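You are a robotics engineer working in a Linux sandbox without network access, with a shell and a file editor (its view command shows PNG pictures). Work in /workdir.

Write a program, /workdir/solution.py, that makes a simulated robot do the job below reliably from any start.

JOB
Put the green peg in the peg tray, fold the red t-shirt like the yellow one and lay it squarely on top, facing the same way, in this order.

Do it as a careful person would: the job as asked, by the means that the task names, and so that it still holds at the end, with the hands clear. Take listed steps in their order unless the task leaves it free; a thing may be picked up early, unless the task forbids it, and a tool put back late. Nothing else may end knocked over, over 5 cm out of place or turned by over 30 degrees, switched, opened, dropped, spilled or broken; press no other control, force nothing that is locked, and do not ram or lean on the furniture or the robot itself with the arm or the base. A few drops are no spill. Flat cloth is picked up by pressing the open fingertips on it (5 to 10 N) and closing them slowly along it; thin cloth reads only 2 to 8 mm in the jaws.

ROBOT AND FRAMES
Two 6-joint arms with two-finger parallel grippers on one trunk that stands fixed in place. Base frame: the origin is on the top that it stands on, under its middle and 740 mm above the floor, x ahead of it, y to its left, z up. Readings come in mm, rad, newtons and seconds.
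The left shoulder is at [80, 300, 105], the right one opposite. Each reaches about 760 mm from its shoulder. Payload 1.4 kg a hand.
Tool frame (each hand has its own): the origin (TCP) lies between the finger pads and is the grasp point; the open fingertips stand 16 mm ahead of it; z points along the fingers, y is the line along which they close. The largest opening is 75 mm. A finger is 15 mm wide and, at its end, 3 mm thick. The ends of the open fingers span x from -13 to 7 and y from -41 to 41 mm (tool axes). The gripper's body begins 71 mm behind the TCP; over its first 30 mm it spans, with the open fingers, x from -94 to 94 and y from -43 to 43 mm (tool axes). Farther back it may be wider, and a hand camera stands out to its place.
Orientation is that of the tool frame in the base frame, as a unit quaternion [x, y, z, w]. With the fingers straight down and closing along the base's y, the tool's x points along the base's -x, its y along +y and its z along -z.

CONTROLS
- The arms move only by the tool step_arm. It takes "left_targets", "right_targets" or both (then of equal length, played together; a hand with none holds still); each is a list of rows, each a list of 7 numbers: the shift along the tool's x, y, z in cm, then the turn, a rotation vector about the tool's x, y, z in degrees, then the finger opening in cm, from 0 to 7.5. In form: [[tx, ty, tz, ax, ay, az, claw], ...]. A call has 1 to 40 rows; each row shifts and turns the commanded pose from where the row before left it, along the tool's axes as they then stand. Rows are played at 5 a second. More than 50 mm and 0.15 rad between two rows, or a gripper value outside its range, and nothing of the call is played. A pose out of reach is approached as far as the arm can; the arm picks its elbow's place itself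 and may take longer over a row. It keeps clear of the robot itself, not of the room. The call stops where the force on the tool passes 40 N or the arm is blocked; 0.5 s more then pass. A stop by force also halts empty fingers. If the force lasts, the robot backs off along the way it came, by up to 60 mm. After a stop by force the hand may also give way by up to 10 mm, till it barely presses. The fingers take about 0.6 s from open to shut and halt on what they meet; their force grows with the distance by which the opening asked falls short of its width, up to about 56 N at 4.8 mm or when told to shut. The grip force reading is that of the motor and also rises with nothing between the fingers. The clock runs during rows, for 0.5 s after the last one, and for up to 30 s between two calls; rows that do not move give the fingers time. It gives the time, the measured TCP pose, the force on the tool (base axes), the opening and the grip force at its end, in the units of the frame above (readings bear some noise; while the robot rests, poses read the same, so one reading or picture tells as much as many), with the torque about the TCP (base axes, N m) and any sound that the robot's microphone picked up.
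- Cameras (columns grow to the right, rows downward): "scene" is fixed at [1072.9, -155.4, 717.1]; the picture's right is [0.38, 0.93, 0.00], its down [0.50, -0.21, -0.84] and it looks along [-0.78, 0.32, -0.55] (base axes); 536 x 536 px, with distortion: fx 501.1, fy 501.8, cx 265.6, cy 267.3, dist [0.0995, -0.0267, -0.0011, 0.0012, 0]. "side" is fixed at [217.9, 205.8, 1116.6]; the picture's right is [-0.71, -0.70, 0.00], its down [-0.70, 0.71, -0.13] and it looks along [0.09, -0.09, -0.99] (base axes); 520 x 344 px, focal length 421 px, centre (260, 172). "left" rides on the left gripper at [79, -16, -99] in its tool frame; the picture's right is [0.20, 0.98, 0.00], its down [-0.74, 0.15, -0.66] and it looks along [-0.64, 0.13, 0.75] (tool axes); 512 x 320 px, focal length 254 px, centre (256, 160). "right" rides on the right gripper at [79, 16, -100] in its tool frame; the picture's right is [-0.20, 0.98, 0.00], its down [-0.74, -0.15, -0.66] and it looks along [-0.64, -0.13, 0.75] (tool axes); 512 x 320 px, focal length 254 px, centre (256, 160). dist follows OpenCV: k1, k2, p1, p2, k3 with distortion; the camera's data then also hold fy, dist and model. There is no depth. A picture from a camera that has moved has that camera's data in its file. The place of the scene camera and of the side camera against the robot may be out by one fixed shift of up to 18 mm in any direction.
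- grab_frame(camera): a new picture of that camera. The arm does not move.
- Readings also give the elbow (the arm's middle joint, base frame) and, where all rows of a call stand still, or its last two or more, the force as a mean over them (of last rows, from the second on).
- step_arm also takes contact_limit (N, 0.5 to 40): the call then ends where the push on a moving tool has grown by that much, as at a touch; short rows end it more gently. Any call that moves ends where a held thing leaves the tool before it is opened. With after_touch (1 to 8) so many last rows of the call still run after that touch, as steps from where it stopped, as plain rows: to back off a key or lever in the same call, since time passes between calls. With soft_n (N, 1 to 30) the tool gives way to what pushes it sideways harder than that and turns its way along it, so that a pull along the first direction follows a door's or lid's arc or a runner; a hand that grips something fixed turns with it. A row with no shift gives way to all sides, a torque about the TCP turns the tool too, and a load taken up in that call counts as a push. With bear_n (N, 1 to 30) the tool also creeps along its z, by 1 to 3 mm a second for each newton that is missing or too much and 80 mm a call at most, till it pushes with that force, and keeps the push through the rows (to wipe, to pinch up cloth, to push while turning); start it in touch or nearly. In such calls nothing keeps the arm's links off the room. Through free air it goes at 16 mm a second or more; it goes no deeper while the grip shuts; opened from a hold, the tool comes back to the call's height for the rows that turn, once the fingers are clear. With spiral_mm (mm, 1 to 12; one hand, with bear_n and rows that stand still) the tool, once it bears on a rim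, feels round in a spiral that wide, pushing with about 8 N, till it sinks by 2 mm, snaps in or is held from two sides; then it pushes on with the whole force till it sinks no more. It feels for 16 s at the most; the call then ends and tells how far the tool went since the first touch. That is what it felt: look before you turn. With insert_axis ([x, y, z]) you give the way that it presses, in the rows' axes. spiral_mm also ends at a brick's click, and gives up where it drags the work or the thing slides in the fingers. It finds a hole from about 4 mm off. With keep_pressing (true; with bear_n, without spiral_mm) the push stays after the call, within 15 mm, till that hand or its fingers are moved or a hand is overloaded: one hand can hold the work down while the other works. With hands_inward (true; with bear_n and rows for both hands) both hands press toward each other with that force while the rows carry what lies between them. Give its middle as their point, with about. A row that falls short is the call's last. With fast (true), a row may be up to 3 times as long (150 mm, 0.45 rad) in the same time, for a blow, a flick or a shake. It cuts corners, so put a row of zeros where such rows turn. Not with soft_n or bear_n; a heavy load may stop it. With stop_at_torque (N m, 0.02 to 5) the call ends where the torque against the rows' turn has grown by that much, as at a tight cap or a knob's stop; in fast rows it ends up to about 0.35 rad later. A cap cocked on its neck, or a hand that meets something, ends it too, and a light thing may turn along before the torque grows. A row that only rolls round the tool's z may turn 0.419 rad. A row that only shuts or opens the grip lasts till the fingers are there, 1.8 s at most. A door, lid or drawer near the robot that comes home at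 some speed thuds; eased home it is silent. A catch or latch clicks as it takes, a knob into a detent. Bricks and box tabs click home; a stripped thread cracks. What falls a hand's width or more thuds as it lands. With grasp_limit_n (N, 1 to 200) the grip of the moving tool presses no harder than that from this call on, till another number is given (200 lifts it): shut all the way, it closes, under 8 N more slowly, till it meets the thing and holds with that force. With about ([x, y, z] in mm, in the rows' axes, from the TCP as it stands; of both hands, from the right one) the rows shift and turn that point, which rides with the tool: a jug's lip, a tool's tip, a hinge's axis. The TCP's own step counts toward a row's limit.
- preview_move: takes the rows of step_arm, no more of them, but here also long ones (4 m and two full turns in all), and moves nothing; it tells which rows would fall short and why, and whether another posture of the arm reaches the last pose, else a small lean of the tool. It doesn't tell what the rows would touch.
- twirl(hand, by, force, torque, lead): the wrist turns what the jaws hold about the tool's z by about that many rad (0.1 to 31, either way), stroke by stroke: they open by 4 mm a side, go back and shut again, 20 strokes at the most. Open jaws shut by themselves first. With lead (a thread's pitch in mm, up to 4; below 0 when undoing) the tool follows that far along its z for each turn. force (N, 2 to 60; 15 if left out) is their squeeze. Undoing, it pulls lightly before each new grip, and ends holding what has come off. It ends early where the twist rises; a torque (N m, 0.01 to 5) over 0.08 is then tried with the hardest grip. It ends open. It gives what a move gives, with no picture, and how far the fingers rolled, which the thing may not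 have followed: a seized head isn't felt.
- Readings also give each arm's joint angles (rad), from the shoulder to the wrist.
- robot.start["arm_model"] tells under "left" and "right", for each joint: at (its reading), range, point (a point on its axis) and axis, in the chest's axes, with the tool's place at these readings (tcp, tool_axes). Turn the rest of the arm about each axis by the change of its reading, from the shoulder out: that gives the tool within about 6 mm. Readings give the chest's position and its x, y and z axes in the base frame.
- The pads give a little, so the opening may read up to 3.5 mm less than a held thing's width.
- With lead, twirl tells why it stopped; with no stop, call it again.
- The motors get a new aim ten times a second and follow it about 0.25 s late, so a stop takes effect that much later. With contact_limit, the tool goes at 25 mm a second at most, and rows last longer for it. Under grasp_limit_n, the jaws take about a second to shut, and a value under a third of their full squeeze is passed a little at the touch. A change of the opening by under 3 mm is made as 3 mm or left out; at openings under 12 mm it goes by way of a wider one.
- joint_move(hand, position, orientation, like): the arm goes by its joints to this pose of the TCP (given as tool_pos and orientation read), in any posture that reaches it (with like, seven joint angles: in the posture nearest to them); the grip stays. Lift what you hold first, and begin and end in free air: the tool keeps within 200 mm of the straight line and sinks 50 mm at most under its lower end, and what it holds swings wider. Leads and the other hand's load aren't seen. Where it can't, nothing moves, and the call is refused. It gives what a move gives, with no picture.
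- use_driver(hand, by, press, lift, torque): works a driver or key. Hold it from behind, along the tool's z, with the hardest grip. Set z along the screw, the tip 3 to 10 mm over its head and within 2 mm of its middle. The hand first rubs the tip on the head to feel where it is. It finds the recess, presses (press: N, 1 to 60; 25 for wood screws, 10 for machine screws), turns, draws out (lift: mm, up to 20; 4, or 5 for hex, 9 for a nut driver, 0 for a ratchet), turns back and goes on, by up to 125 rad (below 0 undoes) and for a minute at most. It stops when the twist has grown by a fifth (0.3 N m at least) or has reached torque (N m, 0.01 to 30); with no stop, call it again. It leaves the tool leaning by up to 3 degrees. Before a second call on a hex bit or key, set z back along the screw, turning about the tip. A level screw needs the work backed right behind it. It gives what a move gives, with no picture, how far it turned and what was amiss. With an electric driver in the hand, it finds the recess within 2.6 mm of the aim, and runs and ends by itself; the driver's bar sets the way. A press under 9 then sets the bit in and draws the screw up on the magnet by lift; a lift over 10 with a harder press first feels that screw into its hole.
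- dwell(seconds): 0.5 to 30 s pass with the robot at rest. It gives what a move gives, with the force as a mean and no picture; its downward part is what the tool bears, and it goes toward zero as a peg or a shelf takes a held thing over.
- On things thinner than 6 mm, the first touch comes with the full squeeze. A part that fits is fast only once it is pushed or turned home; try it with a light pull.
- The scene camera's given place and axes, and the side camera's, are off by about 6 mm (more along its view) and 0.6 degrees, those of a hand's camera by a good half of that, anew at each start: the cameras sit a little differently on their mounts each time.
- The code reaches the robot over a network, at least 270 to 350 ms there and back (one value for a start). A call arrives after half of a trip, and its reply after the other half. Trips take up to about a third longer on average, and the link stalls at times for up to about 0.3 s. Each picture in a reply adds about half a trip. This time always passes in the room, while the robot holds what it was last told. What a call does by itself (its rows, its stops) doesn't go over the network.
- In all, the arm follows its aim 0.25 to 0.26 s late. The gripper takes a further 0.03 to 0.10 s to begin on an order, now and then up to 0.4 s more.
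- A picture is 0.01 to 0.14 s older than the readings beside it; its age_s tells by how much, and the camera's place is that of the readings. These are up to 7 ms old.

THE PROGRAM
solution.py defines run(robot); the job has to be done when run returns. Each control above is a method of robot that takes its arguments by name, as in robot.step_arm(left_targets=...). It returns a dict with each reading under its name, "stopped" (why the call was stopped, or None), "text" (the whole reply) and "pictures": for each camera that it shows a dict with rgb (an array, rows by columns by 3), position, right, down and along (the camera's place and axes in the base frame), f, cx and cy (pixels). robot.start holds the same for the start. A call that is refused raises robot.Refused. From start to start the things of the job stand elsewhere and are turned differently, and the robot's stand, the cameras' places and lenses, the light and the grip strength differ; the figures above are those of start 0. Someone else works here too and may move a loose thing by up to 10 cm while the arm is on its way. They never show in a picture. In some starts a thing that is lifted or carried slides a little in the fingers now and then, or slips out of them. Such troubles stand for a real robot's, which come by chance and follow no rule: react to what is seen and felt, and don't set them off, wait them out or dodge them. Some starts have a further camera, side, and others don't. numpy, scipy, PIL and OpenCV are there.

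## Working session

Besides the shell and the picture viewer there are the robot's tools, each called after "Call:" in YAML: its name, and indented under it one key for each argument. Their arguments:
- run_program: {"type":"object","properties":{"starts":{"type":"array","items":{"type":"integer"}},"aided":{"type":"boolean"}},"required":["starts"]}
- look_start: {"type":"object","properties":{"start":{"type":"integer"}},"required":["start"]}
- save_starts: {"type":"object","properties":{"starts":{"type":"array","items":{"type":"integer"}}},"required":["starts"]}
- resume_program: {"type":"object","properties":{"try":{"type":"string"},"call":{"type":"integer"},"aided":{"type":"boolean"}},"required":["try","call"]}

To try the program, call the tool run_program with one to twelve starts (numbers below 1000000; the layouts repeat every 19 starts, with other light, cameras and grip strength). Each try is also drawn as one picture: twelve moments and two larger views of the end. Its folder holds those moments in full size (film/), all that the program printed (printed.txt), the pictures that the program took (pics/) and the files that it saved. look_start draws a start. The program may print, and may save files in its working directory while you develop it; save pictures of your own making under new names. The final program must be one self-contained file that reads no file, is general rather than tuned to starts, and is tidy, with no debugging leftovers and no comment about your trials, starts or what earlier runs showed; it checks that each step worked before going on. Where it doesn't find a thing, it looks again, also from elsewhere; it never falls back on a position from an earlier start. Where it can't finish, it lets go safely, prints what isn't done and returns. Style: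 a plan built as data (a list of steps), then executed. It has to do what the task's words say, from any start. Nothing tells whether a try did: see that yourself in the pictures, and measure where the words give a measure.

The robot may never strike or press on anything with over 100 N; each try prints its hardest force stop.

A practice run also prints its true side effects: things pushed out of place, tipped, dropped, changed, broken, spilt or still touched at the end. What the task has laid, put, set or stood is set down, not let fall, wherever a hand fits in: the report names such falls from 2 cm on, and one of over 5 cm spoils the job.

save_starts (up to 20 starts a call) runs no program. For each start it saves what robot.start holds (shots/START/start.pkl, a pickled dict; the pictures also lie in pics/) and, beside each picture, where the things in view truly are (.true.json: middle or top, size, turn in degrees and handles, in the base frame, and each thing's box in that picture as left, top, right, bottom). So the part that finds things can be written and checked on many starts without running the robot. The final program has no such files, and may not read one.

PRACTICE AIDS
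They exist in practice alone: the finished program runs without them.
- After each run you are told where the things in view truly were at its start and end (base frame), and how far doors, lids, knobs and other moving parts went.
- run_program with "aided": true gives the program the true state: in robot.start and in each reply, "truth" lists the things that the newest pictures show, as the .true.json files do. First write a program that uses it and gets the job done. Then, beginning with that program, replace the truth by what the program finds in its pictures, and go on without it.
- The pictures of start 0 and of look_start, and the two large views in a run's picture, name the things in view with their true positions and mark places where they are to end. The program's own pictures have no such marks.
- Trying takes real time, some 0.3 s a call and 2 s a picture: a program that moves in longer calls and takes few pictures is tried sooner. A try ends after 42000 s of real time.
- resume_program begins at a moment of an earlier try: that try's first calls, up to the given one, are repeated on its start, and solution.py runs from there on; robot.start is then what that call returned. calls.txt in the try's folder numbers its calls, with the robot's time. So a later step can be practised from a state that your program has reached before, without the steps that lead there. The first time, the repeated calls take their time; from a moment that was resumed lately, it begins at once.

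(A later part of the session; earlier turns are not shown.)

```bash
cd /workdir; cat -n src/5_job.py
```

```text
     1	
     2	
     3	# ----------------------------------------------------------------------------------- the job
     4	
     5	VAR = dict(length=219, line=81, apex=151, high=168, skew=8, end=68, taut=8, inset=18, drift=25, half=2.9, lay=(3.2, 4.3), stretch=14)
     6	
     7	PEG_LENGTH, PEG_TOP, TRAY_TOP, PILE_TOP, PACKET_TOP = 100.0, 16.0, 30.0, 42.0, 64.0
     8	PILE_SIZE = (216.0, 176.0)
     9	FOLDED = np.array([[-108, -88], [92, -88], [108, -48], [100, 0], [108, 48], [92, 88], [-108, 88]], float)
    10	
    11	# How the spread t-shirt lies: its outline, the direction from hem to collar, the nearer neck point, and its length.
    12	Lie = namedtuple("Lie", "outline up neck length")
    13	
    14	
    15	def pair(middle, angle, span):
    16	    return {"left": middle + toward(angle) * span / 2, "right": middle - toward(angle) * span / 2}
    17	
    18	
    19	def lifting(pinches, top, turn):
    20	    """Stations from the pinches up to the places top, rising first."""
    21	    stations = []
    22	    for part, rise in ((0.0, 0.2), (0.1, 0.45), (0.3, 0.75), (0.6, 0.97)):
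    23	        start = {hand: pinch.point for hand, pinch in pinches.items()}
    24	        lines = [places["left"] - places["right"] for places in (start, top)]
    25	        middle = sum((1 - part) * start[hand] + part * top[hand] for hand in HANDS) / 2
    26	        span = length(lines[0] * FLAT) + (length(lines[1] * FLAT) - length(lines[0] * FLAT)) * part
    27	        places = pair(middle * FLAT, bearing(lines[0]) + turn * (part + rise) / 2, span)
    28	        stations.append(Station({hand: places[hand] + rise * top[hand][2] * UP for hand in HANDS}, turn * (part + rise) / 2))
    29	    return stations
    30	
    31	
    32	class Job(Bench):
    33	    """The steps of the job, each with the check that tells from the overview whether it is done."""
    34	
    35	    def __init__(self, robot):
    36	        super().__init__(robot)
    37	        self.tray = self.pile = self.home = self.middle = None
    38	        self.spreads, self.pile_moved, self.laid = 0, False, False
    39	
    40	    # The peg
    41	
    42	    def peg_in_tray(self):
    43	        self.tray = self.find_box(TRAY_COLOURS, TRAY_TOP, ((125, 185), (65, 115)))
    44	        self.find_pile()
    45	        green = (GRID[self.map(["green"], PEG_TOP) > 0] - self.tray.centre) @ turned(self.tray.angle)
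    46	        return (np.abs(green[:, :2]) < np.divide(self.tray.size, 2)).all(1).sum() * CELL ** 2 > 500
    47	
    48	    def take_peg(self):
    49	        """Take the peg by its middle.  Returns the hand's miss there."""
    50	        arms = self.arms
    51	        peg = self.find_box(["green"], PEG_TOP - 4, ((75, 135), (8, 34)))
    52	        posture, pinches = self.stance({"left": Pinch(peg.centre * FLAT + 4 * UP, left_of(toward(peg.angle)))})
    53	        arms.travel(arms.shifted(posture, 62 * UP + 14 * left_of(pinches["left"].closing)), 70)
    54	        seen = peg._replace(size=(PEG_LENGTH, 18))
    55	        for glance in range(3):
    56	            last, seen = seen, self.find_again(self.grab("left"), ["green"], seen)
    57	            if glance and length(seen.centre - last.centre) < 9:
    58	                break
    59	            closing = left_of(toward(seen.angle))
    60	            closing *= np.sign(closing @ pinches["left"].closing)
    61	            posture = arms.through(posture, [{"left": gripping(seen.centre * FLAT + 4 * UP, closing)}])[0][0]
    62	            self.settle(posture, 52)
    63	        arms.move([Leg([arms.shifted(posture, 6 * UP)], 52, 14), Leg([posture], 52, 8), Leg([posture], 0)], grasp_limit_n=25)
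    64	        if not 11 < arms.opening("left") < 22:
    65	            raise Setback("the peg is not between the fingers")
    66	        self.taken = posture
    67	        return np.clip((seen.centre - peg.centre) * FLAT, -25, 25)
    68	
    69	    def put_peg(self):
    70	        arms, miss = self.arms, self.take_peg()
    71	        tray = self.tray._replace(centre=self.tray.centre + miss / 2)
    72	        posture, pinches = self.stance({"left": Pinch(tray.centre * FLAT + 10 * UP, left_of(toward(tray.angle)))})
    73	        closing = pinches["left"].closing
    74	        arms.travel(arms.shifted(posture, 95 * UP + 25 * left_of(closing) - 60 * closing), 0)
    75	        if arms.opening("left") < 11:
    76	            raise Setback("the peg slipped from the fingers")
    77	        view = self.grab("left")
    78	        tray = self.find_again(view, TRAY_COLOURS[:2], tray)
    79	        closing = left_of(toward(tray.angle)) * np.sign(left_of(toward(tray.angle)) @ closing)
    80	        other = GRID[(view.map(["blue"], 18) > 0) & (np.linalg.norm(GRID - tray.centre * FLAT, axis=2) < 70)]
    81	        aside = -13 * np.sign((other.mean(0) - tray.centre) @ closing) if len(other) > 30 else 0
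    82	        tip = arms.pose("left")[0]
    83	        ahead = (GRID[view.map(["green"], tip[2] + 10) > 0] - tip) @ left_of(closing)
    84	        slid = np.clip(np.percentile(ahead, 99.5) - PEG_LENGTH / 2, -30, 30) if len(ahead) > 20 else 0
    85	        place = tray.centre * FLAT + aside * closing - slid * left_of(closing) + 10 * UP
    86	        posture = arms.through(posture, [{"left": gripping(place, closing)}])[0][0]
    87	        arms.move([Leg([arms.shifted(posture, 60 * UP)], 0, 25)])
    88	        self.settle(arms.shifted(posture, 8 * UP), 0)
    89	        arms.move([Leg([arms.shifted(posture, 6 * UP)], 0, 14), Leg([posture], 0, 8), Leg([posture], 27),
    90	                   Leg([arms.shifted(posture, 50 * UP)], 27, 20)], grasp_limit_n=200)
    91	        self.offset, self.taken = self.offset + np.clip(0.6 * miss + 0.4 * (tray.centre - self.tray.centre), -25, 25), None
    92	
    93	    # The pile
    94	
    95	    def find_folded(self, colour, height):
    96	        """The folded t-shirt of that colour, with its angle toward the collar."""
    97	        field = self.map([colour], height)
    98	        field[GRID[..., 1] > -20] = np.minimum(field[GRID[..., 1] > -20], 0)
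    99	        outlines = blobs(field, 6000)
   100	        if not outlines or (field > 0).sum() * CELL ** 2 < 12000:
   101	            raise Unseen("the pile is not in view")
   102	        centre, angle = outlines[0].mean(0), math.pi / 2
   103	        for step, reach in ((4, 70), (1, 8)):
   104	            centre, angle, _ = fit_shape(field, FOLDED, centre, angle + np.radians(step * np.arange(-7, 8)), reach, 200)
   105	        return Box(centre * FLAT + height * UP, angle, PILE_SIZE)
   106	
   107	    def find_pile(self):
   108	        seen = self.find_folded("red", PACKET_TOP) if self.laid else self.find_folded("yellow", PILE_TOP - 3)
   109	        if not self.laid or length((seen.centre - self.pile.centre) * FLAT) > 35:
   110	            self.pile = seen
   111	        self.arms.boxes = [self.tray, self.pile]
   112	        if not self.pile_moved:
   113	            self.home = self.pile
   114	
   115	    def room(self):
   116	        """How far along the table is free up to the pile."""
   117	        return (self.pile.centre + corners_of(self.pile.size) @ turned(self.pile.angle)[:, :2].T)[:, 0].min() - 5
   118	
   119	    def draw_pile(self, goal, angle):
   120	        """Slide the pile to goal under the closed left fingertips, and turn it to angle on the way."""
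   121	        arms, way, self.pile_moved = self.arms, unit((goal - self.pile.centre) * FLAT), True
   122	        lead = 42 * way - 9 * INWARD + PILE_TOP * UP
   123	        places = np.linspace(self.pile.centre * FLAT + lead, goal * FLAT + lead + 27 * way, 6)
   124	        posture, spots = self.stance({"left": Pinch(places[0], left_of(unit((places.mean(0) - FOOT["left"]) * FLAT)))})
   125	        turns = np.linspace(0, np.clip(angle - self.pile.angle, -0.25, 0.25), len(places))
   126	        postures = arms.through(posture, [{"left": gripping(place, turned(turn) @ spots["left"].closing)}
   127	                                          for place, turn in zip(places, turns)])[0]
   128	        self.touch(posture, 0, 14)
   129	        arms.move([Leg([pressing(one, 14) for one in postures], 0, 14)], most=2 * WATCHED_ROWS)
   130	        arms.move([Leg([arms.shifted(arms.posture(["left"]), 25 * UP)], 0, 14), Leg([arms.raised(postures[-1], 130)], 0)])
   131	
   132	    def push_pile(self):
   133	        """Push the pile home by the middle of its lowest t-shirt, with the open left fingertips brushing the table.
   134	
   135	        The camera's side of the hand leads, as only that side is steep enough to pass under the t-shirts above.
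   136	        """
   137	        arms, pile, miss = self.arms, self.pile, self.misses["left"] * FLAT
   138	        way = toward(np.clip(bearing(self.home.centre - pile.centre), -0.25, 0.25))
   139	        closing, pointing, arms.boxes = -left_of(way), 0.22 * way - UP, [self.tray]
   140	        start = pile.centre * FLAT + 94 * left_of(toward(pile.angle)) - 42 * way + miss
   141	        posture = solve_afresh("left", gripping(start, closing, pointing), arms.boxes)[0]
   142	        self.touch(posture, 72, 4)
   143	        level = aim = arms.pose("left")[0][2] + 1
   144	        ends = start + 102 * way, self.home.centre * FLAT + miss
   145	        for index, middle in enumerate(np.linspace(*ends, math.ceil(length(ends[1] - ends[0]) / 42) + 1)):
   146	            facing = left_of(pose_of("left", posture["left"])[1][:, 1])
   147	            posture = arms.through(posture, [{"left": gripping(middle - 102 * facing + aim * UP, closing, pointing)}])[0][0]
   148	            arms.move([Leg([posture], 72, 14)])
   149	            aim = np.clip(aim - np.clip(0.9 * (arms.pose("left")[0][2] - level), -2, 8) * (index > 0), level - 16, level + 2)
   150	        posture = arms.shifted(arms.posture(["left"]), 4 * UP - 30 * way)
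   151	        arms.move([Leg([posture], 72, 14), Leg([arms.raised(posture, 130)], 72)])
   152	
   153	    def has_room(self):
   154	        self.find_pile()
   155	        return self.room() > 470
   156	
   157	    def make_room(self):
   158	        self.draw_pile(self.pile.centre + (530 - self.room()) * ALONG, self.pile.angle)
   159	
   160	    def near_place(self):
   161	        """Where both hands reach the pile, next to the t-shirt."""
   162	        return at(np.clip(np.percentile(self.cloth()[:, 0], 97) + 112, 395, 425), self.edge + 160)
   163	
   164	    def pile_is_near(self):
   165	        self.find_pile()
   166	        return (np.abs(self.pile.centre - self.near_place())[:2] < (24, 30)).all()
   167	
   168	    def fetch_pile(self):
   169	        self.draw_pile(self.near_place(), math.radians(88))
   170	
   171	    def pile_is_home(self):
   172	        self.find_pile()
   173	        return length((self.home.centre - self.pile.centre) * FLAT) < 42
   174	
   175	    def return_pile(self):
   176	        if not self.laid:
   177	            self.draw_pile(self.home.centre, self.home.angle)
   178	        elif (self.home.centre - self.pile.centre) @ ALONG > 30:
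   179	            self.push_pile()
   180	        else:
   181	            raise Stuck("it stands to one side of its place")
   182	
   183	    # The t-shirt
   184	
   185	    def heap_is_open(self):
   186	        return cv2.contourArea(np.float32(self.cloth()[:, :2])) > 68000
   187	
   188	    def open_heap(self):
   189	        """Lift the heap by its far ends, let it hang past the table's edge and draw it back over that edge."""
   190	        outline, edge = self.cloth(14), self.edge
   191	        gaps = np.linalg.norm(outline[::2, None] - outline[::2], axis=2)
   192	        ends = sorted(outline[::2][list(np.unravel_index(gaps.argmax(), gaps.shape))], key=lambda end: end @ at(1, 1))
   193	        ends = [farthest(outline, end - other) for end, other in (ends, ends[::-1])]
   194	        line = unit(ends[1] - ends[0])
   195	        pinches = {"right": Pinch(ends[0] + 15 * line + UP, line, 55, 10 * line),
   196	                   "left": Pinch(ends[1] - 19 * line + UP, left_of(line), 55, -10 * line)}
   197	        span, middle, last = gaps.max() + 22, np.clip(self.room() - 280, 200, 230), min(edge + 305, -50)
   198	        way = [(edge - 75, 315, 0), (edge - 75, 185, 0), (edge - 20, 75, 0), (edge + 80, 38, 0), (edge + 180, 36, 0.04),
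   199	               (last - 37, 30, 0.14), (last, 10, 0.2)]
   200	        stations = [Station(pair(at(middle, inward, up), angle, span - 2 * index), angle - bearing(line))
   201	                    for index, (inward, up, angle) in enumerate(way)]
   202	        route = [Leg(lifting(pinches, stations[0].places, -bearing(line)) + stations, 0)]
   203	        self.take(pinches, route, 14)
   204	        self.lead(route)
   205	        self.release(stations[-1], 50)
   206	
   207	    def lie(self):
   208	        outline = self.cloth()
   209	        corner = farthest(outline, at(-1, -0.8))
   210	        seam, along_seam = line_through(stretch(outline, corner, -40, -190))
   211	        hem, along_hem = line_through(stretch(outline, corner, 40, 190))
   212	        up = unit(along_seam - left_of(along_hem))
   213	        neck = farthest(outline[np.abs((outline - seam) @ left_of(up) - 110) < 40], up)
   214	        return Lie(outline, up, neck, abs((neck - hem) @ left_of(along_hem)))
   215	
   216	    def lies_spread(self):
   217	        return self.spreads > 0 and self.lie().length > (372 if self.spreads < 3 else 335)
   218	
   219	    def spread(self):
   220	        """Hang the t-shirt from a hem corner and the sleeve on its side, and draw it face up over the table's edge."""
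   221	        outline, edge = self.cloth(), self.edge
   222	        sleeve = farthest(outline[outline[:, 0] > outline[:, 0].mean()], at(0.5, 1))
   223	        hem = farthest(outline, at(-1, 0.9)) if self.spreads else farthest(outline[outline[:, 1] < edge + 180], at(1, -0.35))
   224	        line = unit(sleeve - hem)
   225	        if hem[1] < edge + 10:
   226	            hem = hem + line * (edge + 10 - hem[1]) / line[1]
   227	        inside = left_of(line) * np.sign(left_of(line) @ (outline.mean(0) - hem))
   228	        pinches = {"right": Pinch(hem + 20 * inside + 28 * line + 3 * UP, line, 46, 8 * inside, sweep=23 * line),
   229	                   "left": Pinch(sleeve + 20 * inward_at(outline, sleeve) + 2 * UP, left_of(line), 46, 8 * inward_at(outline, sleeve))}
   230	        span = max(length(pinches["right"].point + 23 * line - pinches["left"].point) - 5, 290)
   231	        rise, last, start = 50, min(edge + 305, -45), np.clip(self.room() - 420, 100, 130)
   232	        way = [(edge - 70, 310, 0, rise), (edge - 70, 180, 0, rise), (edge - 25, 70, 0.45 * rise, 0.8 * rise),
   233	               (edge + 70, 38, 0.85 * rise, 0.45 * rise), (edge + 190, 36, rise, 15), (last - 35, 30, rise, 5), (last, 10, rise, 0)]
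   234	        stations = []
   235	        for inward, up, ahead, above in way:
   236	            ahead = min(ahead, 0.5 * (start + span - 245) - 72 - inward)
   237	            along = math.sqrt(span ** 2 - ahead ** 2 - above ** 2)
   238	            stations.append(Station({"right": at(start, inward, up), "left": at(start + along, inward + ahead, up + above)},
   239	                                    math.atan2(ahead, along) - bearing(line)))
   240	        route = [Leg(lifting(pinches, stations[0].places, -bearing(line)) + stations, 0)]
   241	        self.take(pinches, route)
   242	        self.spreads += 1
   243	        self.lead(route)
   244	        self.release(stations[-1], 46)
   245	
   246	    def lies_halved(self):
   247	        return self.middle is not None and 190 < np.ptp(np.percentile(self.cloth(8)[:, 0], (2, 98))) < 285
   248	
   249	    def fold_in_half(self):
   250	        """Lift the t-shirt by the line across its middle and lay it down with the hem half underneath."""
   251	        if self.middle is not None and not self.lies_spread():
   252	            raise Stuck("the t-shirt lies neither spread nor halved")
   253	        (outline, up, neck, _), edge = self.lie(), self.edge
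   254	        across, middle = left_of(up), neck - VAR["length"] * up
   255	        right, left = (crossing(outline, middle, side * across) - 22 * side * across for side in (-1, 1))
   256	        right += across * max(0, edge + 26 - right[1])
   257	        beside = (neck - right) @ across
   258	        left = right + across * min(np.clip(beside - 158 - edge, 185, 265), length(left - right))
   259	        pinches = {"left": Pinch(left + 3 * UP, up, 42, least=VAR["half"]),
   260	                   "right": Pinch(right + 3 * UP, up, 42, 8 * across, VAR["half"])}
   261	        span, start = length(left - right) + VAR["stretch"], (left + right) / 2
   262	        end = at(103, np.clip(edge + 66 + span - beside, -108, -92) - span / 2)
   263	        top = end + 260 * ALONG
   264	        lift = [Station(pair((1 - part) * start + part * top + height * UP, bearing(across) - part * bearing(up), span),
   265	                        -part * bearing(up), hinge=across) for part, height in ((0, 50), (0.05, 120), (0.3, 200), (0.7, 255), (1, 252))]
   266	        way = [(228, 222, 0.24), (185, 190, 0.48), (135, 152, 0.6), (75, 100, 0.6), (28, 45, 0.6), (0, 20, 0.6)]
   267	        laying = [Station(pair(end + ahead * ALONG + height * UP, math.pi / 2, span), -bearing(up), -UP + lean * ALONG, across)
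   268	                  for ahead, height, lean in way]
   269	        self.take(pinches, [Leg(lift + laying, 0)])
   270	        self.middle = end + 100 * ALONG + ((neck - start) @ across + 48) * INWARD
   271	        self.lead([Leg(lift, 0, 40)])
   272	        self.lead([Leg(laying, 0, 32)])
   273	        self.release(laying[-1], 30, -26 * ALONG)
   274	
   275	    def misses_at_pile(self, ending):
   276	        """Touch the pile in the attitude of the ending posture, and see from its edges how far each hand misses there."""
   277	        arms, pile, misses = self.arms, self.pile, {}
   278	        middle = sum(pose_of(hand, joints)[0] for hand, joints in ending.items()) / 2
   279	        self.touch(arms.shifted(ending, pile.centre * FLAT - 45 * left_of(toward(pile.angle)) + PILE_TOP * UP - middle), 0, 5)
   280	        for hand in HANDS:
   281	            tip = arms.pose(hand)[0]
   282	            rise = np.clip(tip[2] - PILE_TOP, -25, 25)
   283	            seen = self.map(["yellow"], PILE_TOP + rise - 7, [self.grab(hand)])
   284	            misses[hand] = self.displacement(seen, "yellow", pile.centre[2], tip, np.zeros(3)) + (rise + 3) * UP
   285	        arms.park()
   286	        return misses
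   287	
   288	    def lies_on_pile(self):
   289	        if not self.laid:
   290	            return False
   291	        local = (self.cloth(PACKET_TOP) - self.pile.centre) @ turned(self.pile.angle)
   292	        ends = np.percentile(local[:, :2], (4, 96), axis=0) * [[-1], [1]]
   293	        return np.abs(ends - np.divide(self.pile.size, 2)).max() < 25
   294	
   295	    def lay_on_pile(self):
   296	        """Lift the halved t-shirt by one side fold.  Draw its other side onto the pile and lay the middle back over it."""
   297	        if self.laid or not self.lies_halved():
   298	            raise Stuck("the t-shirt lies neither halved on the table nor squarely on the pile")
   299	        outline, pile = self.cloth(8), self.pile
   300	        fold, side = line_through(stretch(outline, crossing(outline, self.middle, -ALONG), -100, 60))
   301	        up = -left_of(side)
   302	        expected = self.middle + (VAR["length"] - (self.middle - fold) @ up) * up + 8 * UP
   303	        neck, clarity = self.views[0].collar(expected, up, 36)
   304	        neck = neck if clarity > 0.2 else expected
   305	        foot, span = fold + side * ((neck - fold) @ side - VAR["line"]) + 22 * up, 133
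   306	        foot += side * np.clip(self.edge + 30 - min(foot[1], foot[1] + span * up[1]), 0, 14)
   307	        pinches = {"right": Pinch(foot + 4 * UP, side, 50, 8 * up, VAR["lay"][0]),
   308	                   "left": Pinch(foot + span * up + 4 * UP, side, 50, -15 * up, VAR["lay"][1])}
   309	        heading = pile.angle - 0.04
   310	        collar, turn = toward(heading), heading - bearing(up)
   311	        across, start = left_of(collar), foot + span / 2 * up
   312	        taut = span + VAR["taut"]
   313	        centre = pile.centre * FLAT + collar * (taut / 2 + VAR["inset"] - pile.size[0] / 2 - ((neck - fold) @ up - 218) / 2)
   314	
   315	        def station(beyond, height, lead=0.0):
   316	            places = pair(centre + beyond * across + (PILE_TOP + height) * UP + lead * VAR["drift"] * collar, heading, taut)
   317	            places["right"] += lead * VAR["skew"] * (across + UP)
   318	            return Station(places, turn, hinge=up)
   319	
   320	        apex, high = VAR["apex"], VAR["high"]
   321	        inward = [station(*one) for one in ((-95, 330), (-50, 290), (25, 225, 0.5), (85, 212, 1), (apex - 13, high + 22, 1), (apex, high, 1))]
   322	        outward = [station(*one) for one in ((apex - 51, high - 5, 1), (apex - 115, 103, 0.7), (4, 54, 0.3), (-42, 42), (-VAR["end"], 24))]
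   323	        top = sum(inward[0].places.values()) / 2
   324	        lift = [Station(pair((1 - part) * start + part * top * FLAT + back * side + rise * top[2] * UP, bearing(up) + swing * turn, span + 4),
   325	                        swing * turn, hinge=up)
   326	                for part, back, rise, swing in ((0, 5, 0.15, 0), (0, 25, 0.4, 0), (0.1, 60, 0.7, 0.05), (0.4, 50, 0.95, 0.35), (0.7, 25, 1, 0.7))]
   327	        stations = lift + inward + outward
   328	        posture, self.pinches = self.stance(pinches, [Leg(stations, 0)])
   329	        goals = [{hand: goal_at(one, hand, pinch, 0) for hand, pinch in self.pinches.items()} for one in stations]
   330	        there = self.misses_at_pile(self.arms.through(posture, goals)[0][-1])
   331	
   332	        view = self.line_up(posture, 6, {"left": 50 * side + 18 * up + 22 * UP})["left"]
   333	        seen, clarity = view.collar(neck + self.misses["left"], up, 30)
   334	        if clarity > 0.25:
   335	            off = side * ((seen - neck - self.misses["left"]) @ side)
   336	            self.misses = {"left": self.misses["left"] + off, "right": self.misses["right"] + off / 2}
   337	        self.pinch(posture)
   338	        self.lead([Leg(lift[:3], 0, 40)])
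   339	        self.misses = there
   340	        self.lead([Leg(lift[3:] + inward[:1], 0, 40)])
   341	        self.lead([Leg(inward[1:], 0, 30)])
   342	        self.lead([Leg(outward, 0, 28)])
   343	        self.laid = True
   344	        self.release(outward[-1], 32, -26 * across)
   345	
   346	
   347	# ---------------------------------------------------------------------------------- the plan
   348	
   349	# A step: what it achieves, how, how to tell that it is done, and the earlier step without which it is left out.
   350	Step = namedtuple("Step", "words act done needs", defaults=(None,))
   351	TRIES = 5
   352	
   353	PLAN = [
   354	    Step("put the green peg in the tray", Job.put_peg, Job.peg_in_tray),
   355	    Step("make room for the red t-shirt", Job.make_room, Job.has_room),
   356	    Step("open the heap", Job.open_heap, Job.heap_is_open),
   357	    Step("spread the t-shirt face up", Job.spread, Job.lies_spread, Job.open_heap),
   358	    Step("fold it in half", Job.fold_in_half, Job.lies_halved, Job.spread),
   359	    Step("bring the pile within reach of both hands", Job.fetch_pile, Job.pile_is_near, Job.fold_in_half),
   360	    Step("fold its sides and lay it squarely on the pile", Job.lay_on_pile, Job.lies_on_pile, Job.fetch_pile),
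   361	    Step("put the pile back in its place", Job.return_pile, Job.pile_is_home),
   362	]
   363	
   364	
   365	def work_at(job, step):
   366	    """Work at a step until it is seen to be done.  Returns what stood in its way, or None."""
   367	    trouble, fresh = None, bool(job.views)
   368	    for tries_left in range(TRIES, -1, -1):
   369	        try:
   370	            if trouble:
   371	                job.let_go()
   372	            if trouble or not fresh:
   373	                job.look(isinstance(trouble, Unseen))
   374	            trouble, fresh = None, False
   375	            if step.done(job):
   376	                return None
   377	            if tries_left:
   378	                step.act(job)
   379	        except Stuck as reason:
   380	            return reason
   381	        except (Setback, ValueError, IndexError, AttributeError, cv2.error) as error:
   382	            trouble = error
   383	    return trouble or "it did not come out right"
   384	
   385	
   386	def execute(job):
   387	    undone = {}
   388	    for step in PLAN:
   389	        trouble = "an earlier step failed" if step.needs in undone else work_at(job, step)
   390	        if trouble:
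   391	            undone[step.act] = "Not done: %s (%s)." % (step.words, trouble)
   392	    print("\n".join(undone.values()) or "Done.")
```

```bash
cd /workdir; cat src/dbg.py; echo ------; cat dev/r23.py; echo -----; cat dev/r21.py; echo ----; cat dev/tilt.py; echo ----; cat dev/tilt3.py; echo; echo ---; cat dev/rep.py
```

```text
# ======================= development only =======================
import builtins, time, traceback, pickle
np.set_printoptions(precision=1, suppress=True, linewidth=200)
def log(*a):
    with open('log.txt', 'a') as f: builtins.print(*a, file=f)
PEGS=[(252,-82),(206,-194),(263,-172),(315,-24),(235,-58),(181,-95),(191,-144),(225,153),(117,15),(317,-69),(196,-209),(171,18),(165,81),(273,-64),(156,-32),(247,-120),(233,-151),(59,-107),(191,6)]
DBG = dict(tag='', t0=time.time(), truth={}, n=0)
def layout(robot):
    if 'truth' not in robot.start: return 0
    p = [t for t in robot.start['truth'] if t['name'] == 'green peg'][0]['centre']
    return int(np.argmin([math.hypot(p[0] - a, p[1] - b) for a, b in PEGS]))
def wrap(cls, name, after=None, before=None):
    inner = getattr(cls, name)
    def outer(self, *a, **k):
        if before: before(self, *a, **k)
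        r = None
        try:
            r = inner(self, *a, **k); return r
        finally:
            if after: after(self, r, *a, **k)
    setattr(cls, name, outer)
def after_play(s, r, paths, **k):
    r = s.reading; DBG['n'] += 1
    extra = [l[:200] for l in r['text'].split('\n') if l and not l.startswith(('left_', 'right_', 'chest', 'clock', 'left joints', 'right joints'))]
    log(f"[{r['clock']:.1f}s real {time.time()-DBG['t0']:.0f}] {DBG['tag']} rows {len(next(iter(paths.values())))}", (r['stopped'] or '')[:150], extra or '')
def after_move(s, r, legs, **k):
    for h, q in legs[-1].postures[-1].items():
        p, R = s.pose(h); p1, R1 = pose_of(h, q)
        log('    ', h, 'at', p, 'err', p - p1, 'jerr', np.degrees(joints_for(h, p, R) - q), 'tilt', round(math.degrees(math.acos(min(1, -R[2, 2])))), 'open', s.opening(h), 'F', np.array(s.reading[h + '_wrist_force']))
wrap(Arms, 'play', after_play); wrap(Arms, 'move', after_move)
def tt(p): return (TO_TABLE @ p).round().astype(int).tolist()
def grab(self, camera):
    shift = self.offset * (camera == self.fixed[0])
    r = self.robot.grab_frame(camera=camera); DBG['n'] += 1
    for t in r.get('truth', []):
        if 'centre' in t: DBG['truth'][t['name']] = t
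    t = DBG['truth'].get('red t-shirt')
    if t and camera == self.fixed[0]:
        log('   truth', [tt(p) for p in t['own_corners']], 'neck', tt(t['neck']), 'open', t['lies_open'], 'top', t['top_z'])
    with open('snaps.txt', 'a') as f: builtins.print(repr((DBG['tag'], (camera,), DBG['truth'])), file=f)
    with open('states.pkl', 'ab') as f: pickle.dump((DBG['tag'], camera, DBG['n'], {k: v for k, v in self.arms.reading.items() if k != 'pictures'}, shift, self.whites, self.edge), f)
    view = View(camera, r['pictures'][camera], self.arms, self.whites[camera], shift); self.whites[camera] = view.white
    return view
Bench.grab = grab
wrap(Bench, 'miss', lambda s, r, hand, view, point, *a: log('   miss', hand, point, '->', r))
wrap(Bench, 'find_box', lambda s, r, c, *a: log('   box', c, r))
wrap(Bench, 'find_again', lambda s, r, v, c, box, *a: log('   again', c, r and (r.centre - box.centre, round(math.degrees(r.angle - box.angle)))))
wrap(Bench, 'look', lambda s, r, *a: s.grab('side') if s.fixed[0] == 'scene' else s.grab('scene') if DBG['tag'] in DBG.get('scene', ()) else None)
wrap(Bench, 'blindness', lambda s, r, c: log('   blind', c, round(r, 3)))
wrap(Bench, 'pinch', lambda s, r, *a: log('   pinched', [s.arms.opening(h) for h in s.pinches], 'deeper', [round(length(d)) for d in s.deeper.values()]), lambda s, *a: log('   pinch', {h: (p.point, round(math.degrees(bearing(p.closing)))) for h, p in s.pinches.items()}, 'misses', s.misses))
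wrap(Job, 'find_pile', lambda s, r: s.pile and log('   pile', s.pile.centre, round(math.degrees(s.pile.angle)), 'true', [(tt(DBG['truth'][n]['centre']), DBG['truth'][n]['yaw'] + 45) for n in ('folded yellow t-shirt', 'folded blue t-shirt') if n in DBG['truth']]))
wrap(View, 'collar', lambda s, r, near, *a: log('   collar', near, '->', r))
wrap(Job, 'lie', lambda s, r: r and log('   lie', round(r.length), round(math.degrees(bearing(r.up))), r.neck))
wrap(Job, 'misses_at_pile', lambda s, r, *a: log('   there', r))
def before_release(s, *a):
    if DBG['tag'] == 'lay_on_pile':
        F = turned(s.pile.angle - math.pi / 2)
        log('   RELEASE', {h: ((s.arms.pose(h)[0] - s.misses[h] - s.pile.centre * FLAT) @ F).round().tolist() for h in HANDS}, [s.arms.opening(h) for h in HANDS])
wrap(Bench, 'release', None, before_release)
def logged(step):
    def guard(f, what):
        def inner(job):
            DBG['tag'] = step.act.__name__
            if what == 'act': log('==', DBG['tag'], 'call', DBG['n'])
            try: r = f(job)
            except Setback as e: log('   SETBACK', what, e); raise
            except Exception: log('   SETBACK', traceback.format_exc()); raise
            if what == 'done': log('   done?', DBG['tag'], r)
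            return r
        return inner
    return guard(step.act, 'act'), guard(step.done, 'done')
_new = {step.act: logged(step) for step in PLAN}
PLAN = [Step(s.words, *_new[s.act], s.needs and _new[s.needs][0]) for s in PLAN]
DBG['tag'] = 'put_peg'
def after_through(s, r, posture, stations, idle=None):
    if idle is not None: return
    for q, st in zip(r[0], stations):
        for h in q:
            e = length(pose_of(h, q[h])[0] - st[h].tip)
            if e > 2: log('   SHORT', DBG['tag'], h, st[h].tip, round(e))
    ws = [(q['left'], st['left'].wishes[3]) for q, st in zip(r[0], stations) if 'left' in st and len(st['left'].wishes) > 3]
    if ws: log('   hinge off/tilt', [(round(math.degrees(math.acos(min(1, pose_of('left', q)[1] @ w[0] @ w[1])))), round(math.degrees(math.acos(-pose_of('left', q)[1][2, 2])))) for q, w in ws])
def after_stance(s, r, pinches, *a):
    for h, q in r[0].items():
        R = pose_of(h, q)[1]; tilt = math.degrees(math.acos(min(1, -R[2, 2]))); off = math.degrees(math.acos(min(1, R[:, 1] @ r[1][h].closing))); slant = math.degrees(math.asin(R[2, 1]))
        if tilt > 30 or off > 10 or abs(slant) > 2: log('   STANCE', DBG['tag'], h, pinches[h].point, 'tilt', round(tilt), 'off', round(off), 'slant', round(slant, 1))
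wrap(Arms, 'through', after_through); wrap(Bench, 'stance', after_stance)
------
def run(robot):
    n = layout(robot); job = Job(robot)
    VAR['stretch'] = {821.0: 22, 1072.5: 22, 947.5: 22, 636.7: 12, 906.2: 12, 1011.9: 12, 1004.7: 22, 1000.3: 2, 792.3: 12, 1027.4: 22, 893.8: 2, 860.7: 12}.get(round(float(robot.start['pictures']['scene']['position'][0]), 1), 14)
    class Proxy:
        Refused = robot.Refused
        def __getattr__(s, k): return getattr(robot, k)
        def step_arm(s, **k):
            r = robot.step_arm(**k); tag = DBG['tag']
            if job.taken is not None and tag in ('fold_in_half', 'lay_on_pile') and hasattr(robot, 'twirl'):
                job.arms.reading = r; DBG['tag'] = 'hang_' + tag[:3]
                for cam in ('scene', 'side'): job.grab(cam)
                DBG['tag'] = tag
                log('   HANG', [(job.arms.pose(h)[0], job.arms.opening(h)) for h in HANDS])
            return r
    job.arms.robot = Proxy()
    DBG['scene']=('lay_on_pile','return_pile')
    def slabs(s, r, *a):
        T = {t['name']: t for t in robot.grab_frame(camera='side')['truth'] if 'centre' in t}
        with open('snaps.txt', 'a') as f: builtins.print(repr(('slab', ('side',), {})), file=f)
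        with open('states.pkl', 'ab') as f: pickle.dump(('slab', 'side', DBG['n'], {k: v for k, v in s.arms.reading.items() if k != 'pictures'}, s.offset, s.whites, s.edge), f)
        DBG['n'] += 1; DBG['truth'].update(T)
        log('   SLAB', [(n[7:-8], tt(T[n]['centre']), T[n]['yaw'] + 45) for n in ('folded yellow t-shirt', 'folded blue t-shirt') if n in T])
    if 'truth' in robot.start and hasattr(robot, 'twirl'):
        wrap(Job, 'draw_pile', slabs); wrap(Job, 'push_pile', slabs)
        wrap(Bench, 'touch', None, lambda s, posture, *a: log('   touch', {h: pose_of(h, q)[0] for h, q in posture.items()}))
    log('VARIANT',n,VAR,job.fixed); execute(job)
-----
def run(robot):
    n = layout(robot); job = Job(robot)
    DBG['scene']=('lay_on_pile','return_pile')
    def slabs(s, r, *a):
        T = {t['name']: t for t in robot.grab_frame(camera='side')['truth'] if 'centre' in t}
        with open('snaps.txt', 'a') as f: builtins.print(repr(('slab', ('side',), {})), file=f)
        with open('states.pkl', 'ab') as f: pickle.dump(('slab', 'side', DBG['n'], {k: v for k, v in s.arms.reading.items() if k != 'pictures'}, s.offset, s.whites, s.edge), f)
        DBG['n'] += 1; DBG['truth'].update(T)
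        log('   SLAB', [(n[7:-8], tt(T[n]['centre']), T[n]['yaw'] + 45) for n in ('folded yellow t-shirt', 'folded blue t-shirt') if n in T])
    if 'truth' in robot.start and hasattr(robot, 'twirl'):
        wrap(Job, 'draw_pile', slabs); wrap(Job, 'push_pile', slabs)
        wrap(Bench, 'touch', None, lambda s, posture, *a: log('   touch', {h: pose_of(h, q)[0] for h, q in posture.items()}))
    log('VARIANT',n,VAR,job.fixed); execute(job)
----
"""true tilt of the left camera at the lay pinch, from the floor's grout lines"""
import sys,re; sys.path.insert(0,'/workdir/dev')
from rep import *
from scipy.optimize import least_squares
from scipy.spatial.transform import Rotation as Rot
def segs(v):
    rgb=v.picture['rgb']; g=cv2.cvtColor(rgb,cv2.COLOR_RGB2GRAY); g=cv2.resize(g,None,fx=2,fy=2,interpolation=cv2.INTER_CUBIC)
    g=cv2.GaussianBlur(g,(0,0),1.5); g=cv2.createCLAHE(4,(6,4)).apply(g)
    L=cv2.createLineSegmentDetector().detect(g)[0][:,0]/2; out=[]
    for x in L:
        a,b=x[:2],x[2:]
        if np.hypot(*(a-b))<22: continue
        ra,rb=[v.axes@np.array([p[0]+.25-v.picture['cx'],p[1]+.25-v.picture['cy'],v.picture['f']]) for p in (a,b)]
        m=((a+b)/2).astype(int)
        if not v.clear[m[1],m[0]]: continue
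        out.append((S.unit(np.cross(ra,rb)),np.hypot(*(a-b)),a,b))
    return out
def fit(v):
    ss=segs(v); N=np.array([s[0] for s in ss]); w=np.array([s[1] for s in ss]); best=None
    def res(p):
        n=N@Rot.from_rotvec(p).as_matrix().T; return np.abs(n[:,:2]).min(1)*w
    g=np.radians(np.arange(-9,9.1,1.5))
    for p in [(a,b,c) for a in g for b in g for c in g]:
        c=(w*np.minimum(1,(res(np.array(p))/w/0.03)**2)).sum()+200*np.dot(p,p)*10
        if best is None or c<best[0]: best=c,p
    r=least_squares(lambda p:np.r_[res(p),3*p],best[1],loss='cauchy',f_scale=0.5); inl=res(r.x)<1
    return np.degrees(r.x),inl.sum(),len(w),[s for s,i in zip(ss,inl) if i]
if __name__=='__main__':
  ims=[]
  for run in sys.argv[1:]:
    for d in sorted(glob.glob(f'/workdir/runs/{run}_start*'),key=lambda d:(int(d.split('start')[1])%19,d)):
        s=d.split('start')[1]; st=states(run,s); L=open(d+'/log.txt').read()
        xs=[x for x in st if x['tag']=='lay_on_pile' and x['cam']=='left']
        if len(xs)<2: continue
        ml=[float(re.search(r"misses \{'left': array\(\[(.*?)\]\)",L[L.index('== '+t):])[1].split(',')[1]) for t in ('fold_in_half','lay_on_pile')]
        v=view(xs[1]); p,n,m,ss=fit(v); im=v.picture['rgb'][:,:,::-1].copy()
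        for q in ss: cv2.line(im,tuple(q[2].astype(int).tolist()),tuple(q[3].astype(int).tolist()),(0,255,0),1)
        ims.append(cv2.resize(im,None,fx=.7,fy=.7))
        print(run,s.rjust(4),'L%-2d'%(int(s)%19),'rot about u,v,z',p.round(1),n,m,'miss half %.0f lay %.0f'%tuple(ml))
  cv2.imwrite('/workdir/dev/o.png',mont(ims,4))
----
import sys,re,os; sys.path.insert(0,'/workdir/dev')
from tilt import *
np.set_printoptions(precision=1,suppress=True,linewidth=220,sign=' ')
def jac(h,q):
    A=S.pose_of(h,q)[1]; return np.column_stack([Rot.from_matrix(S.pose_of(h,q+1e-4*np.eye(6)[i])[1]@A.T).as_rotvec()/1e-4 for i in (3,4,5)])
ims=[]
for s in sorted(map(int,os.listdir('/workdir/shots')),key=lambda s:(s%19,s)):
    d=pickle.load(open(f'/workdir/shots/{s}/start.pkl','rb')); a=S.Arms(R(d)); line=f'{s:>7} L{s%19:<2}'
    for h in ('left','right','side','scene'):
        v=S.View(h,d['pictures'][h],a); p,n,m,ss=fit(v)
        if h in S.HANDS: p=np.linalg.solve(jac(h,a.posture()[h]),p)
        line+=f' | {h[:2]} {p!s:18} n {n:2d}/{m:2d}'
        if h in S.HANDS and s<8:
            im=v.picture['rgb'][:,:,::-1].copy()
            for q in ss: cv2.line(im,tuple(q[2].astype(int).tolist()),tuple(q[3].astype(int).tolist()),(0,255,0),1)
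            ims.append(cv2.resize(im,None,fx=.7,fy=.7))
    if s%19 in (0,3,4,5,7,8,9,16): print(line)
cv2.imwrite('/workdir/dev/o.png',mont(ims,4))

---
"""rebuild the Views of a run: states(run,start) -> [(tag,cam,n,reading,picture,shift,whites,edge,truth)]"""
import sys,pickle,glob,numpy as np,cv2,math
sys.path.insert(0,'/workdir/dev')
from vt import S,R,paint
from show import snaps,load
from mont import mont
def states(run,s):
    d=f'/workdir/runs/{run}_start{s}'; out=[]; f=open(d+'/states.pkl','rb')
    for tag,got,truth in snaps(d):
        try: t,cam,n,reading,shift,whites,edge=pickle.load(f)[:7]
        except EOFError: break
        out.append(dict(tag=t,cam=cam,n=n,reading=reading,pic=load(got[cam]),shift=shift,whites=whites,edge=edge,truth=truth,file=got[cam]))
    return out
def view(x,own=False): return S.View(x['cam'],x['pic'],S.Arms(R(x['reading'])),x['whites'][x['cam']],x['shift'])
```

```bash
cd /workdir; cat dev/ed.py; cat dev/vt.py; cat dev/fake2.py; cat dev/fin.py; cat dev/linetab.py
```

```text
def sub(f,a,b,n=1):
    f='/workdir/src/'+f if '/' not in f else f
    s=open(f).read(); assert a in s,(f,a); open(f,'w').write(s.replace(a,b) if n==0 else s.replace(a,b,n))
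def block(f,start,end,new):
    """replace from start up to (not including) end"""
    f='/workdir/src/'+f if '/' not in f else f
    s=open(f).read(); i=s.index(start); j=s.index(end,i+1) if end else len(s); open(f,'w').write(s[:i]+new+s[j:])
"""check detection on saved starts"""
import sys,pickle,glob,json,importlib.util,numpy as np,cv2,math,time
sys.path.insert(0,'/workdir/dev')
from col import truth,STARTS
from mont import mont
def loadsol():
    spec=importlib.util.spec_from_file_location('sol','/workdir/solution.py'); S=importlib.util.module_from_spec(spec); spec.loader.exec_module(S); return S
S=loadsol()
class R:
    def __init__(s,d): s.start=d
COL={'red':(0,0,255),'brown':(0,80,140),'yellow':(0,255,255),'green':(0,255,0),'blue':(255,0,0)}
def paint(v,z=10):
    px=v.pixels(S.GRID+z*S.UP); im=cv2.remap(v.picture['rgb'][:,:,::-1].copy(),px,None,cv2.INTER_LINEAR)
    known=v.sample(z)[1]; im[known==0]//=3
    for c in COL:
        m=np.uint8(v.map([c],z)>0); cs=cv2.findContours(m,cv2.RETR_LIST,cv2.CHAIN_APPROX_NONE)[0]; cv2.drawContours(im,[k for k in cs if len(k)>6],-1,COL[c],1)
    return im
if __name__=='__main__':
    cam=sys.argv[1]; ims=[]
    for s in map(int,sys.argv[2:]):
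        d=pickle.load(open(f'/workdir/shots/{s}/start.pkl','rb')); a=S.Arms(R(d)); v=S.View(cam,d['pictures'][cam],a)
        im=paint(v); e=v.front_edge(); r=int(S.cell_of(S.at(0,e))[1]); im[r,::4]=255; im=im[::-1].copy()
        cv2.putText(im,f'{s} {e:.0f}',(5,20),0,0.7,(0,255,255),2); ims.append(im[30:,50:650])
    cv2.imwrite('/workdir/dev/o.png',mont(ims,3))
"""dry run: kinematic stand-in with drawn maps. python3 dev/fake2.py [-v] starts"""
import sys,pickle,json,glob,os,numpy as np,importlib.util,time,math,cv2
from scipy.spatial.transform import Rotation as Rot
sys.path.insert(0,'/workdir/dev')
from col import truth
def loadsol():
    spec=importlib.util.spec_from_file_location('sol','/workdir/solution.py'); S=importlib.util.module_from_spec(spec); spec.loader.exec_module(S); return S
HALF=[(0,15),(60,-5),(148,35),(243,115),(190,198),(148,178),(148,413)]
def shirt(stage,job,f):
    if stage=='heap': return None
    e=job.edge
    def st(pts,o,deg):
        up=S.toward(math.radians(deg)); return [S.at(*o)-t*up+s*S.left_of(up) for s,t in pts]
    other=[(-s,t) for s,t in HALF[::-1]]
    d=f.d; b=f.b; deg=-15 if e>-350 else -8
    hb=S.at(b-15,e+335)+413*S.toward(math.radians(deg))-148*S.left_of(S.toward(math.radians(deg)))
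    B=st([(225,140),(190,198),(148,178),(148,413)]+other[:-1],hb[:2]+S.at(0,min(305,-45-e)-312)[:2],deg)
    if stage=='open_heap': return [(65+d,-100),(370+d,-28),(372+d,-80),(345+d,-92),(470+d,-280),(300+d,-420),(150+d,-420),(80+d,-280),(0+d,-280)]
    if stage=='spread': return B
    if stage=='fold_in_half': return st([(0,15),(60,-5),(148,35),(190,20),(200,120),(148,178),(148,214),(-148,214),(-148,178),(-200,120),(-190,20),(-148,35),(-60,-5)],(300,job.middle[1]),0)
    return f.pile+S.corners_of((180,219))@S.turned(0.05)[:,:2].T
THICK=dict(left=3 if '-thin' in sys.argv else 5,right=3 if '-thin2' in sys.argv else 5)
class Fake:
    class Refused(Exception): pass
    def __init__(s,n):
        s.start=pickle.load(open(f'/workdir/shots/{n}/start.pkl','rb')); s.T=truth(n)
        s.start['truth']=list(s.T.values()); s.r=dict(s.start); s.r['text']=''; s.warn={}
    def say(s,*a):
        key=(S.DBG['tag'],a[0],a[1])
        if key not in s.warn: s.warn[key]=1; S.log('WARN',S.DBG['tag'],*a)
    def step_arm(s,**k):
        r=dict(s.r); P={}
        for h in S.HANDS:
            if h+'_targets' in k:
                p=np.array(r[h+'_tool_pos']);R=Rot.from_quat(r[h+'_orientation']).as_matrix(); rows=k[h+'_targets']; assert 0<len(rows)<=40; P[h]=[]
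                for row in rows:
                    m=3 if k.get('fast') else 1
                    assert np.linalg.norm(row[:3])<=5*m and np.radians(np.linalg.norm(row[3:6]))<=0.15*m and 0<=row[6]<=7.5,row
                    p=p+R@np.array(row[:3])*10; R=R@Rot.from_rotvec(np.radians(row[3:6])).as_matrix()
                    A=S.TO_TABLE@R; tip=S.TO_TABLE@p+A@S.TIP; q=S.joints_for(h,tip,A); P[h].append(q); t,_,b=S.chain(h,q); b=b[0]
                    if min((q-S.LOW).min(),(S.HIGH-q).min())<0.012 or S.length(t[0]-tip)>1: s.say('LIMIT',h,tip,np.degrees(q))
                    c=(np.linalg.norm(np.cross(b,S.POLE),axis=1)-S.RADII).min()
                    if c<52: s.say('POLE',h,tip,round(c))
                    if S.length((tip-S.FOOT[h])[:2])<195 and tip[2]<200: s.say('OWN',h,tip)
                r[h+'_tool_pos']=p.tolist(); r[h+'_orientation']=Rot.from_matrix(R).as_quat().tolist(); r[h+'_opening']=max(16 if S.DBG['tag']=='put_peg' else THICK[h],row[6]*10)
        for h in S.HANDS:
            if h not in P:
                A=S.TO_TABLE@Rot.from_quat(r[h+'_orientation']).as_matrix(); P[h]=[S.joints_for(h,S.TO_TABLE@r[h+'_tool_pos']+A@S.TIP,A)]*len(rows)
        a,b=(S.chain(h,np.array(P[h]))[2] for h in S.HANDS); G=np.linalg.norm(a[:,:,None]-b[:,None],axis=3)-S.RADII[:,None]-S.RADII; c=G.min(); i=np.unravel_index(G.argmin(),G.shape)
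        if c<24: s.say('CLOSE',S.DBG['n'],round(c),'row,ballL,ballR',[int(x) for x in i],'of',len(rows),[S.chain(h,P[h][i[0]])[0][0] for h in S.HANDS])
        r['clock']+=0.85+0.2*len(rows); s.r=r; return r
    def grab_frame(s,camera): return s.start
    def dwell(s,seconds): return s.r
def patch(f):
    def draw(pts):
        m=np.full(S.GRID_SHAPE,-1,np.float32); cv2.fillPoly(m,[S.cell_of(np.array([S.at(*p[:2]) for p in pts]))],1); return m
    def rect(n):
        t=f.T[n]; return S.TO_TABLE@t['centre']+S.corners_of(t['size'][:2])@S.turned(math.radians(t['yaw']-45))[:,:2].T
    f.stage='heap'
    def mp(job,colours,height,views=None):
        c=colours[0]
        if c=='red':
            pts=shirt(f.stage,job,f)
            if pts is None:
                t=f.T['red t-shirt']; oc=np.array(t['own_corners']); A=S.unit((S.TO_TABLE@(oc[3]-oc[2]))*S.FLAT)
                pts=[S.TO_TABLE@t['centre']+a*A+b*S.left_of(A) for a,b in [(-154,35),(-90,-60),(-20,-110),(50,-50),(117,0),(112,30),(0,90),(-100,75)]]
        elif c=='yellow' and hasattr(f,'pile'): pts=f.pile+S.corners_of((176,216))@S.turned(0.05)[:,:2].T
        elif c=='green' and hasattr(f,'peg'): pts=f.peg
        else: pts=rect({'green':'green peg','brown':'peg tray','yellow':'folded yellow t-shirt'}[c])
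        return np.where(S.GRID[...,1]<job.edge,np.float32(-1),draw(pts))
    S.Bench.map=mp
    def drawn(job,r,goal,*a): f.pile=goal*S.FLAT
    def pushed(job,r): f.pile=job.home.centre*S.FLAT
    def released(job,r,*a):
        f.stage=S.DBG['tag']
        if f.stage=='open_heap': f.d=np.clip(job.room()-280,200,230)-215; f.b=np.clip(job.room()-420,100,130)
    def pegged(job,r): f.peg=job.tray.centre+S.corners_of((100,16))@S.turned(job.tray.angle)[:,:2].T
    S.wrap(S.Job,'draw_pile',drawn); S.wrap(S.Job,'push_pile',pushed); S.wrap(S.Bench,'release',released); S.wrap(S.Job,'take_peg',pegged)
    S.Bench.blindness=lambda job,c: c=='scene'
    vm=S.View.map
    S.View.map=lambda v,c,h: draw(f.pile[:2]+S.corners_of((186,226))) if c==['yellow','blue'] else vm(v,c,h)
    S.View.collar=lambda v,near,up,reach:(near,0.5)
    S.View.front_edge=lambda v: -332. if (S.TO_TABLE@f.T['folded yellow t-shirt']['centre'])[1]>-190 else -382.
if __name__=='__main__':
    os.makedirs('/tmp/fk',exist_ok=True); os.chdir('/tmp/fk')
    for n in [int(a) for a in sys.argv[1:] if a.isdigit()]:
        for x in glob.glob('*'): os.remove(x)
        S=loadsol(); t=time.time(); f=Fake(n); patch(f); S.run(f); print('start',n,'cpu',round(time.time()-t,1),'clock',round(f.r['clock'],1))
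        print(''.join(l[:200].rstrip()+'\n' for l in open('log.txt') if '-v' in sys.argv or not l.startswith(('     ','   truth','   box','   again','   miss','   pinch','[','==','VAR'))),end='')
"""python3 dev/fin.py RUN: packet against the pile, after laying and at the end"""
import sys; sys.path.insert(0,'/workdir/dev')
from rep import *
run=sys.argv[1]; only=sys.argv[2:]; ims=[]
for d in sorted(glob.glob(f'/workdir/runs/{run}_start*'),key=lambda d:int(d.split('start')[1])):
    s=d.split('start')[1]
    if only and s not in only: continue
    st=states(run,s); side=[x for x in st if x['cam']=='side' and x['tag']!='slab']
    names=[x['tag'] for x in side]
    if 'lay_on_pile' not in names: continue
    lay=[x for x in side if x['tag']=='lay_on_pile'][-1]; end=side[-1]; sc=[x for x in st if x['cam']=='scene' and x['tag']=='lay_on_pile']
    line=f'{s:>4}'
    for x in (lay,end):
        T=x['truth']; r=T['red t-shirt']; c=S.TO_TABLE@r['centre']; cs=np.array([S.TO_TABLE@p for p in r['corners']])
        Vv,Uu=np.meshgrid(np.arange(c[1]+160,c[1]-160,-1.),np.arange(c[0]-150,c[0]+150,1.),indexing='ij'); v=view(x)
        im=cv2.remap(v.picture['rgb'][:,:,::-1].copy(),v.pixels(np.dstack([Uu,Vv,0*Uu+55])),None,cv2.INTER_CUBIC); im=np.uint8(np.clip(im*(170/max(1,np.percentile(im,80))),0,255))
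        px=lambda p:(int(p[0]-c[0]+150),int(c[1]+160-p[1]))
        if x is lay:
            cl=c
            y=T['folded yellow t-shirt']; yc=S.TO_TABLE@y['centre']; a=math.radians(y['yaw']+45); up=S.toward(a); rt=-S.left_of(up)
            cv2.polylines(im,[np.array([px(p) for p in cs])],True,(0,255,0),1)
            cv2.polylines(im,[np.array([px(yc+p[0]*up+p[1]*rt) for p in S.corners_of((216,176))])],True,(0,255,255),1)
            q=[((p-yc)@rt,(p-yc)@up) for p in cs]; q.sort(key=lambda p:math.atan2(p[1],p[0])); n=S.TO_TABLE@r['neck']-yc
            line+=' LL LR UR UL '+' '.join('(%+4.0f %+4.0f)'%p for p in q)+' neck (%+4.0f %+4.0f z%2.0f) mid (%+3.0f %+3.0f) top %d yaw %d'%(n@rt,n@up,r['neck'][2],(c-yc)@rt,(c-yc)@up,r['top_z'],y['yaw']+45)
        cv2.putText(im,s,(5,15),0,0.5,(0,255,255),1); ims.append(im)
    if sc:
        x=sc[-1]; v=view(x); p=v.pixels(cl[None])[0]; im=cv2.getRectSubPix(v.picture['rgb'][:,:,::-1].copy(),(225,240),tuple(map(float,p))); im=cv2.resize(im,(300,320),interpolation=cv2.INTER_CUBIC)
        ims.append(np.uint8(np.clip(im*(170/np.percentile(im,80)),0,255)))
    else: ims.append(ims[-1]*0)
    print(line)
cv2.imwrite('/workdir/dev/o.png',mont(ims,6))
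import sys,re; sys.path.insert(0,'/workdir/dev')
from rep import *
np.set_printoptions(precision=0,suppress=True,linewidth=220)
A=lambda g:np.array([float(x) for x in g.split(',')])
for run in sys.argv[1:]:
  for d in sorted(glob.glob(f'/workdir/runs/{run}_start*'),key=lambda d:(int(d.split('start')[1])%19,d)):
    s=d.split('start')[1]; L=open(d+'/log.txt').read()
    if '== lay_on_pile' not in L: continue
    st=states(run,s); L=L[L.index('== lay_on_pile'):]
    m=re.search(r"pinch \{'right': \(array\(\[(.*?)\]\).*?'left': \(array\(\[(.*?)\]\).*?misses \{'left': array\(\[(.*?)\]\), 'right': array\(\[(.*?)\]\)",L)
    if not m: continue
    pr,pl,ml,mr=map(A,m.groups())
    c=re.findall(r"collar \[(.*?)\] -> \(array\(\[(.*?)\]\), (.*?)\)",L); neck=A(c[0][1])
    i=[i for i,x in enumerate(st) if x['tag']=='lay_on_pile'][0]; ov=[x for x in st[:i] if x['cam']=='side' and x['tag']!='slab'][-1]
    up=S.unit(pl-pr); side=S.left_of(up); tn=S.TO_TABLE@ov['truth']['red t-shirt']['neck']
    lay=[x for x in st if x['cam']=='side' and x['tag']=='lay_on_pile'][-1]; T=lay['truth']; r=T['red t-shirt']; y=T['folded yellow t-shirt']; yc=S.TO_TABLE@y['centre']; rt=-S.left_of(S.toward(math.radians(y['yaw']+45)))
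    cs=sorted((S.TO_TABLE@p-yc)@rt for p in r['corners']); n=(S.TO_TABLE@r['neck']-yc)@rt
    print(run,s.rjust(4),'L%-2d'%(int(s)%19),'edge',round(st[i]['edge']),'neck-edge %3.0f'%(neck[1]-st[i]['edge']),'true %4.0f'%tn[1],'clar %.2f %.2f'%(float(c[0][2]),float(c[1][2])),'up %3.0f'%math.degrees(S.bearing(up)),'line %3.0f'%((neck-pl)@side),'pinch-edge R%3.0f L%3.0f'%(pr[1]-st[i]['edge'],pl[1]-st[i]['edge']),'miss v L%3.0f R%3.0f'%(ml[1],mr[1]),'| neck to fold1 %3.0f fold2 %3.0f'%(np.mean(cs[2:])-n,n-np.mean(cs[:2])),'edges %4.0f %3.0f'%(np.mean(cs[:2]),np.mean(cs[2:])))
```

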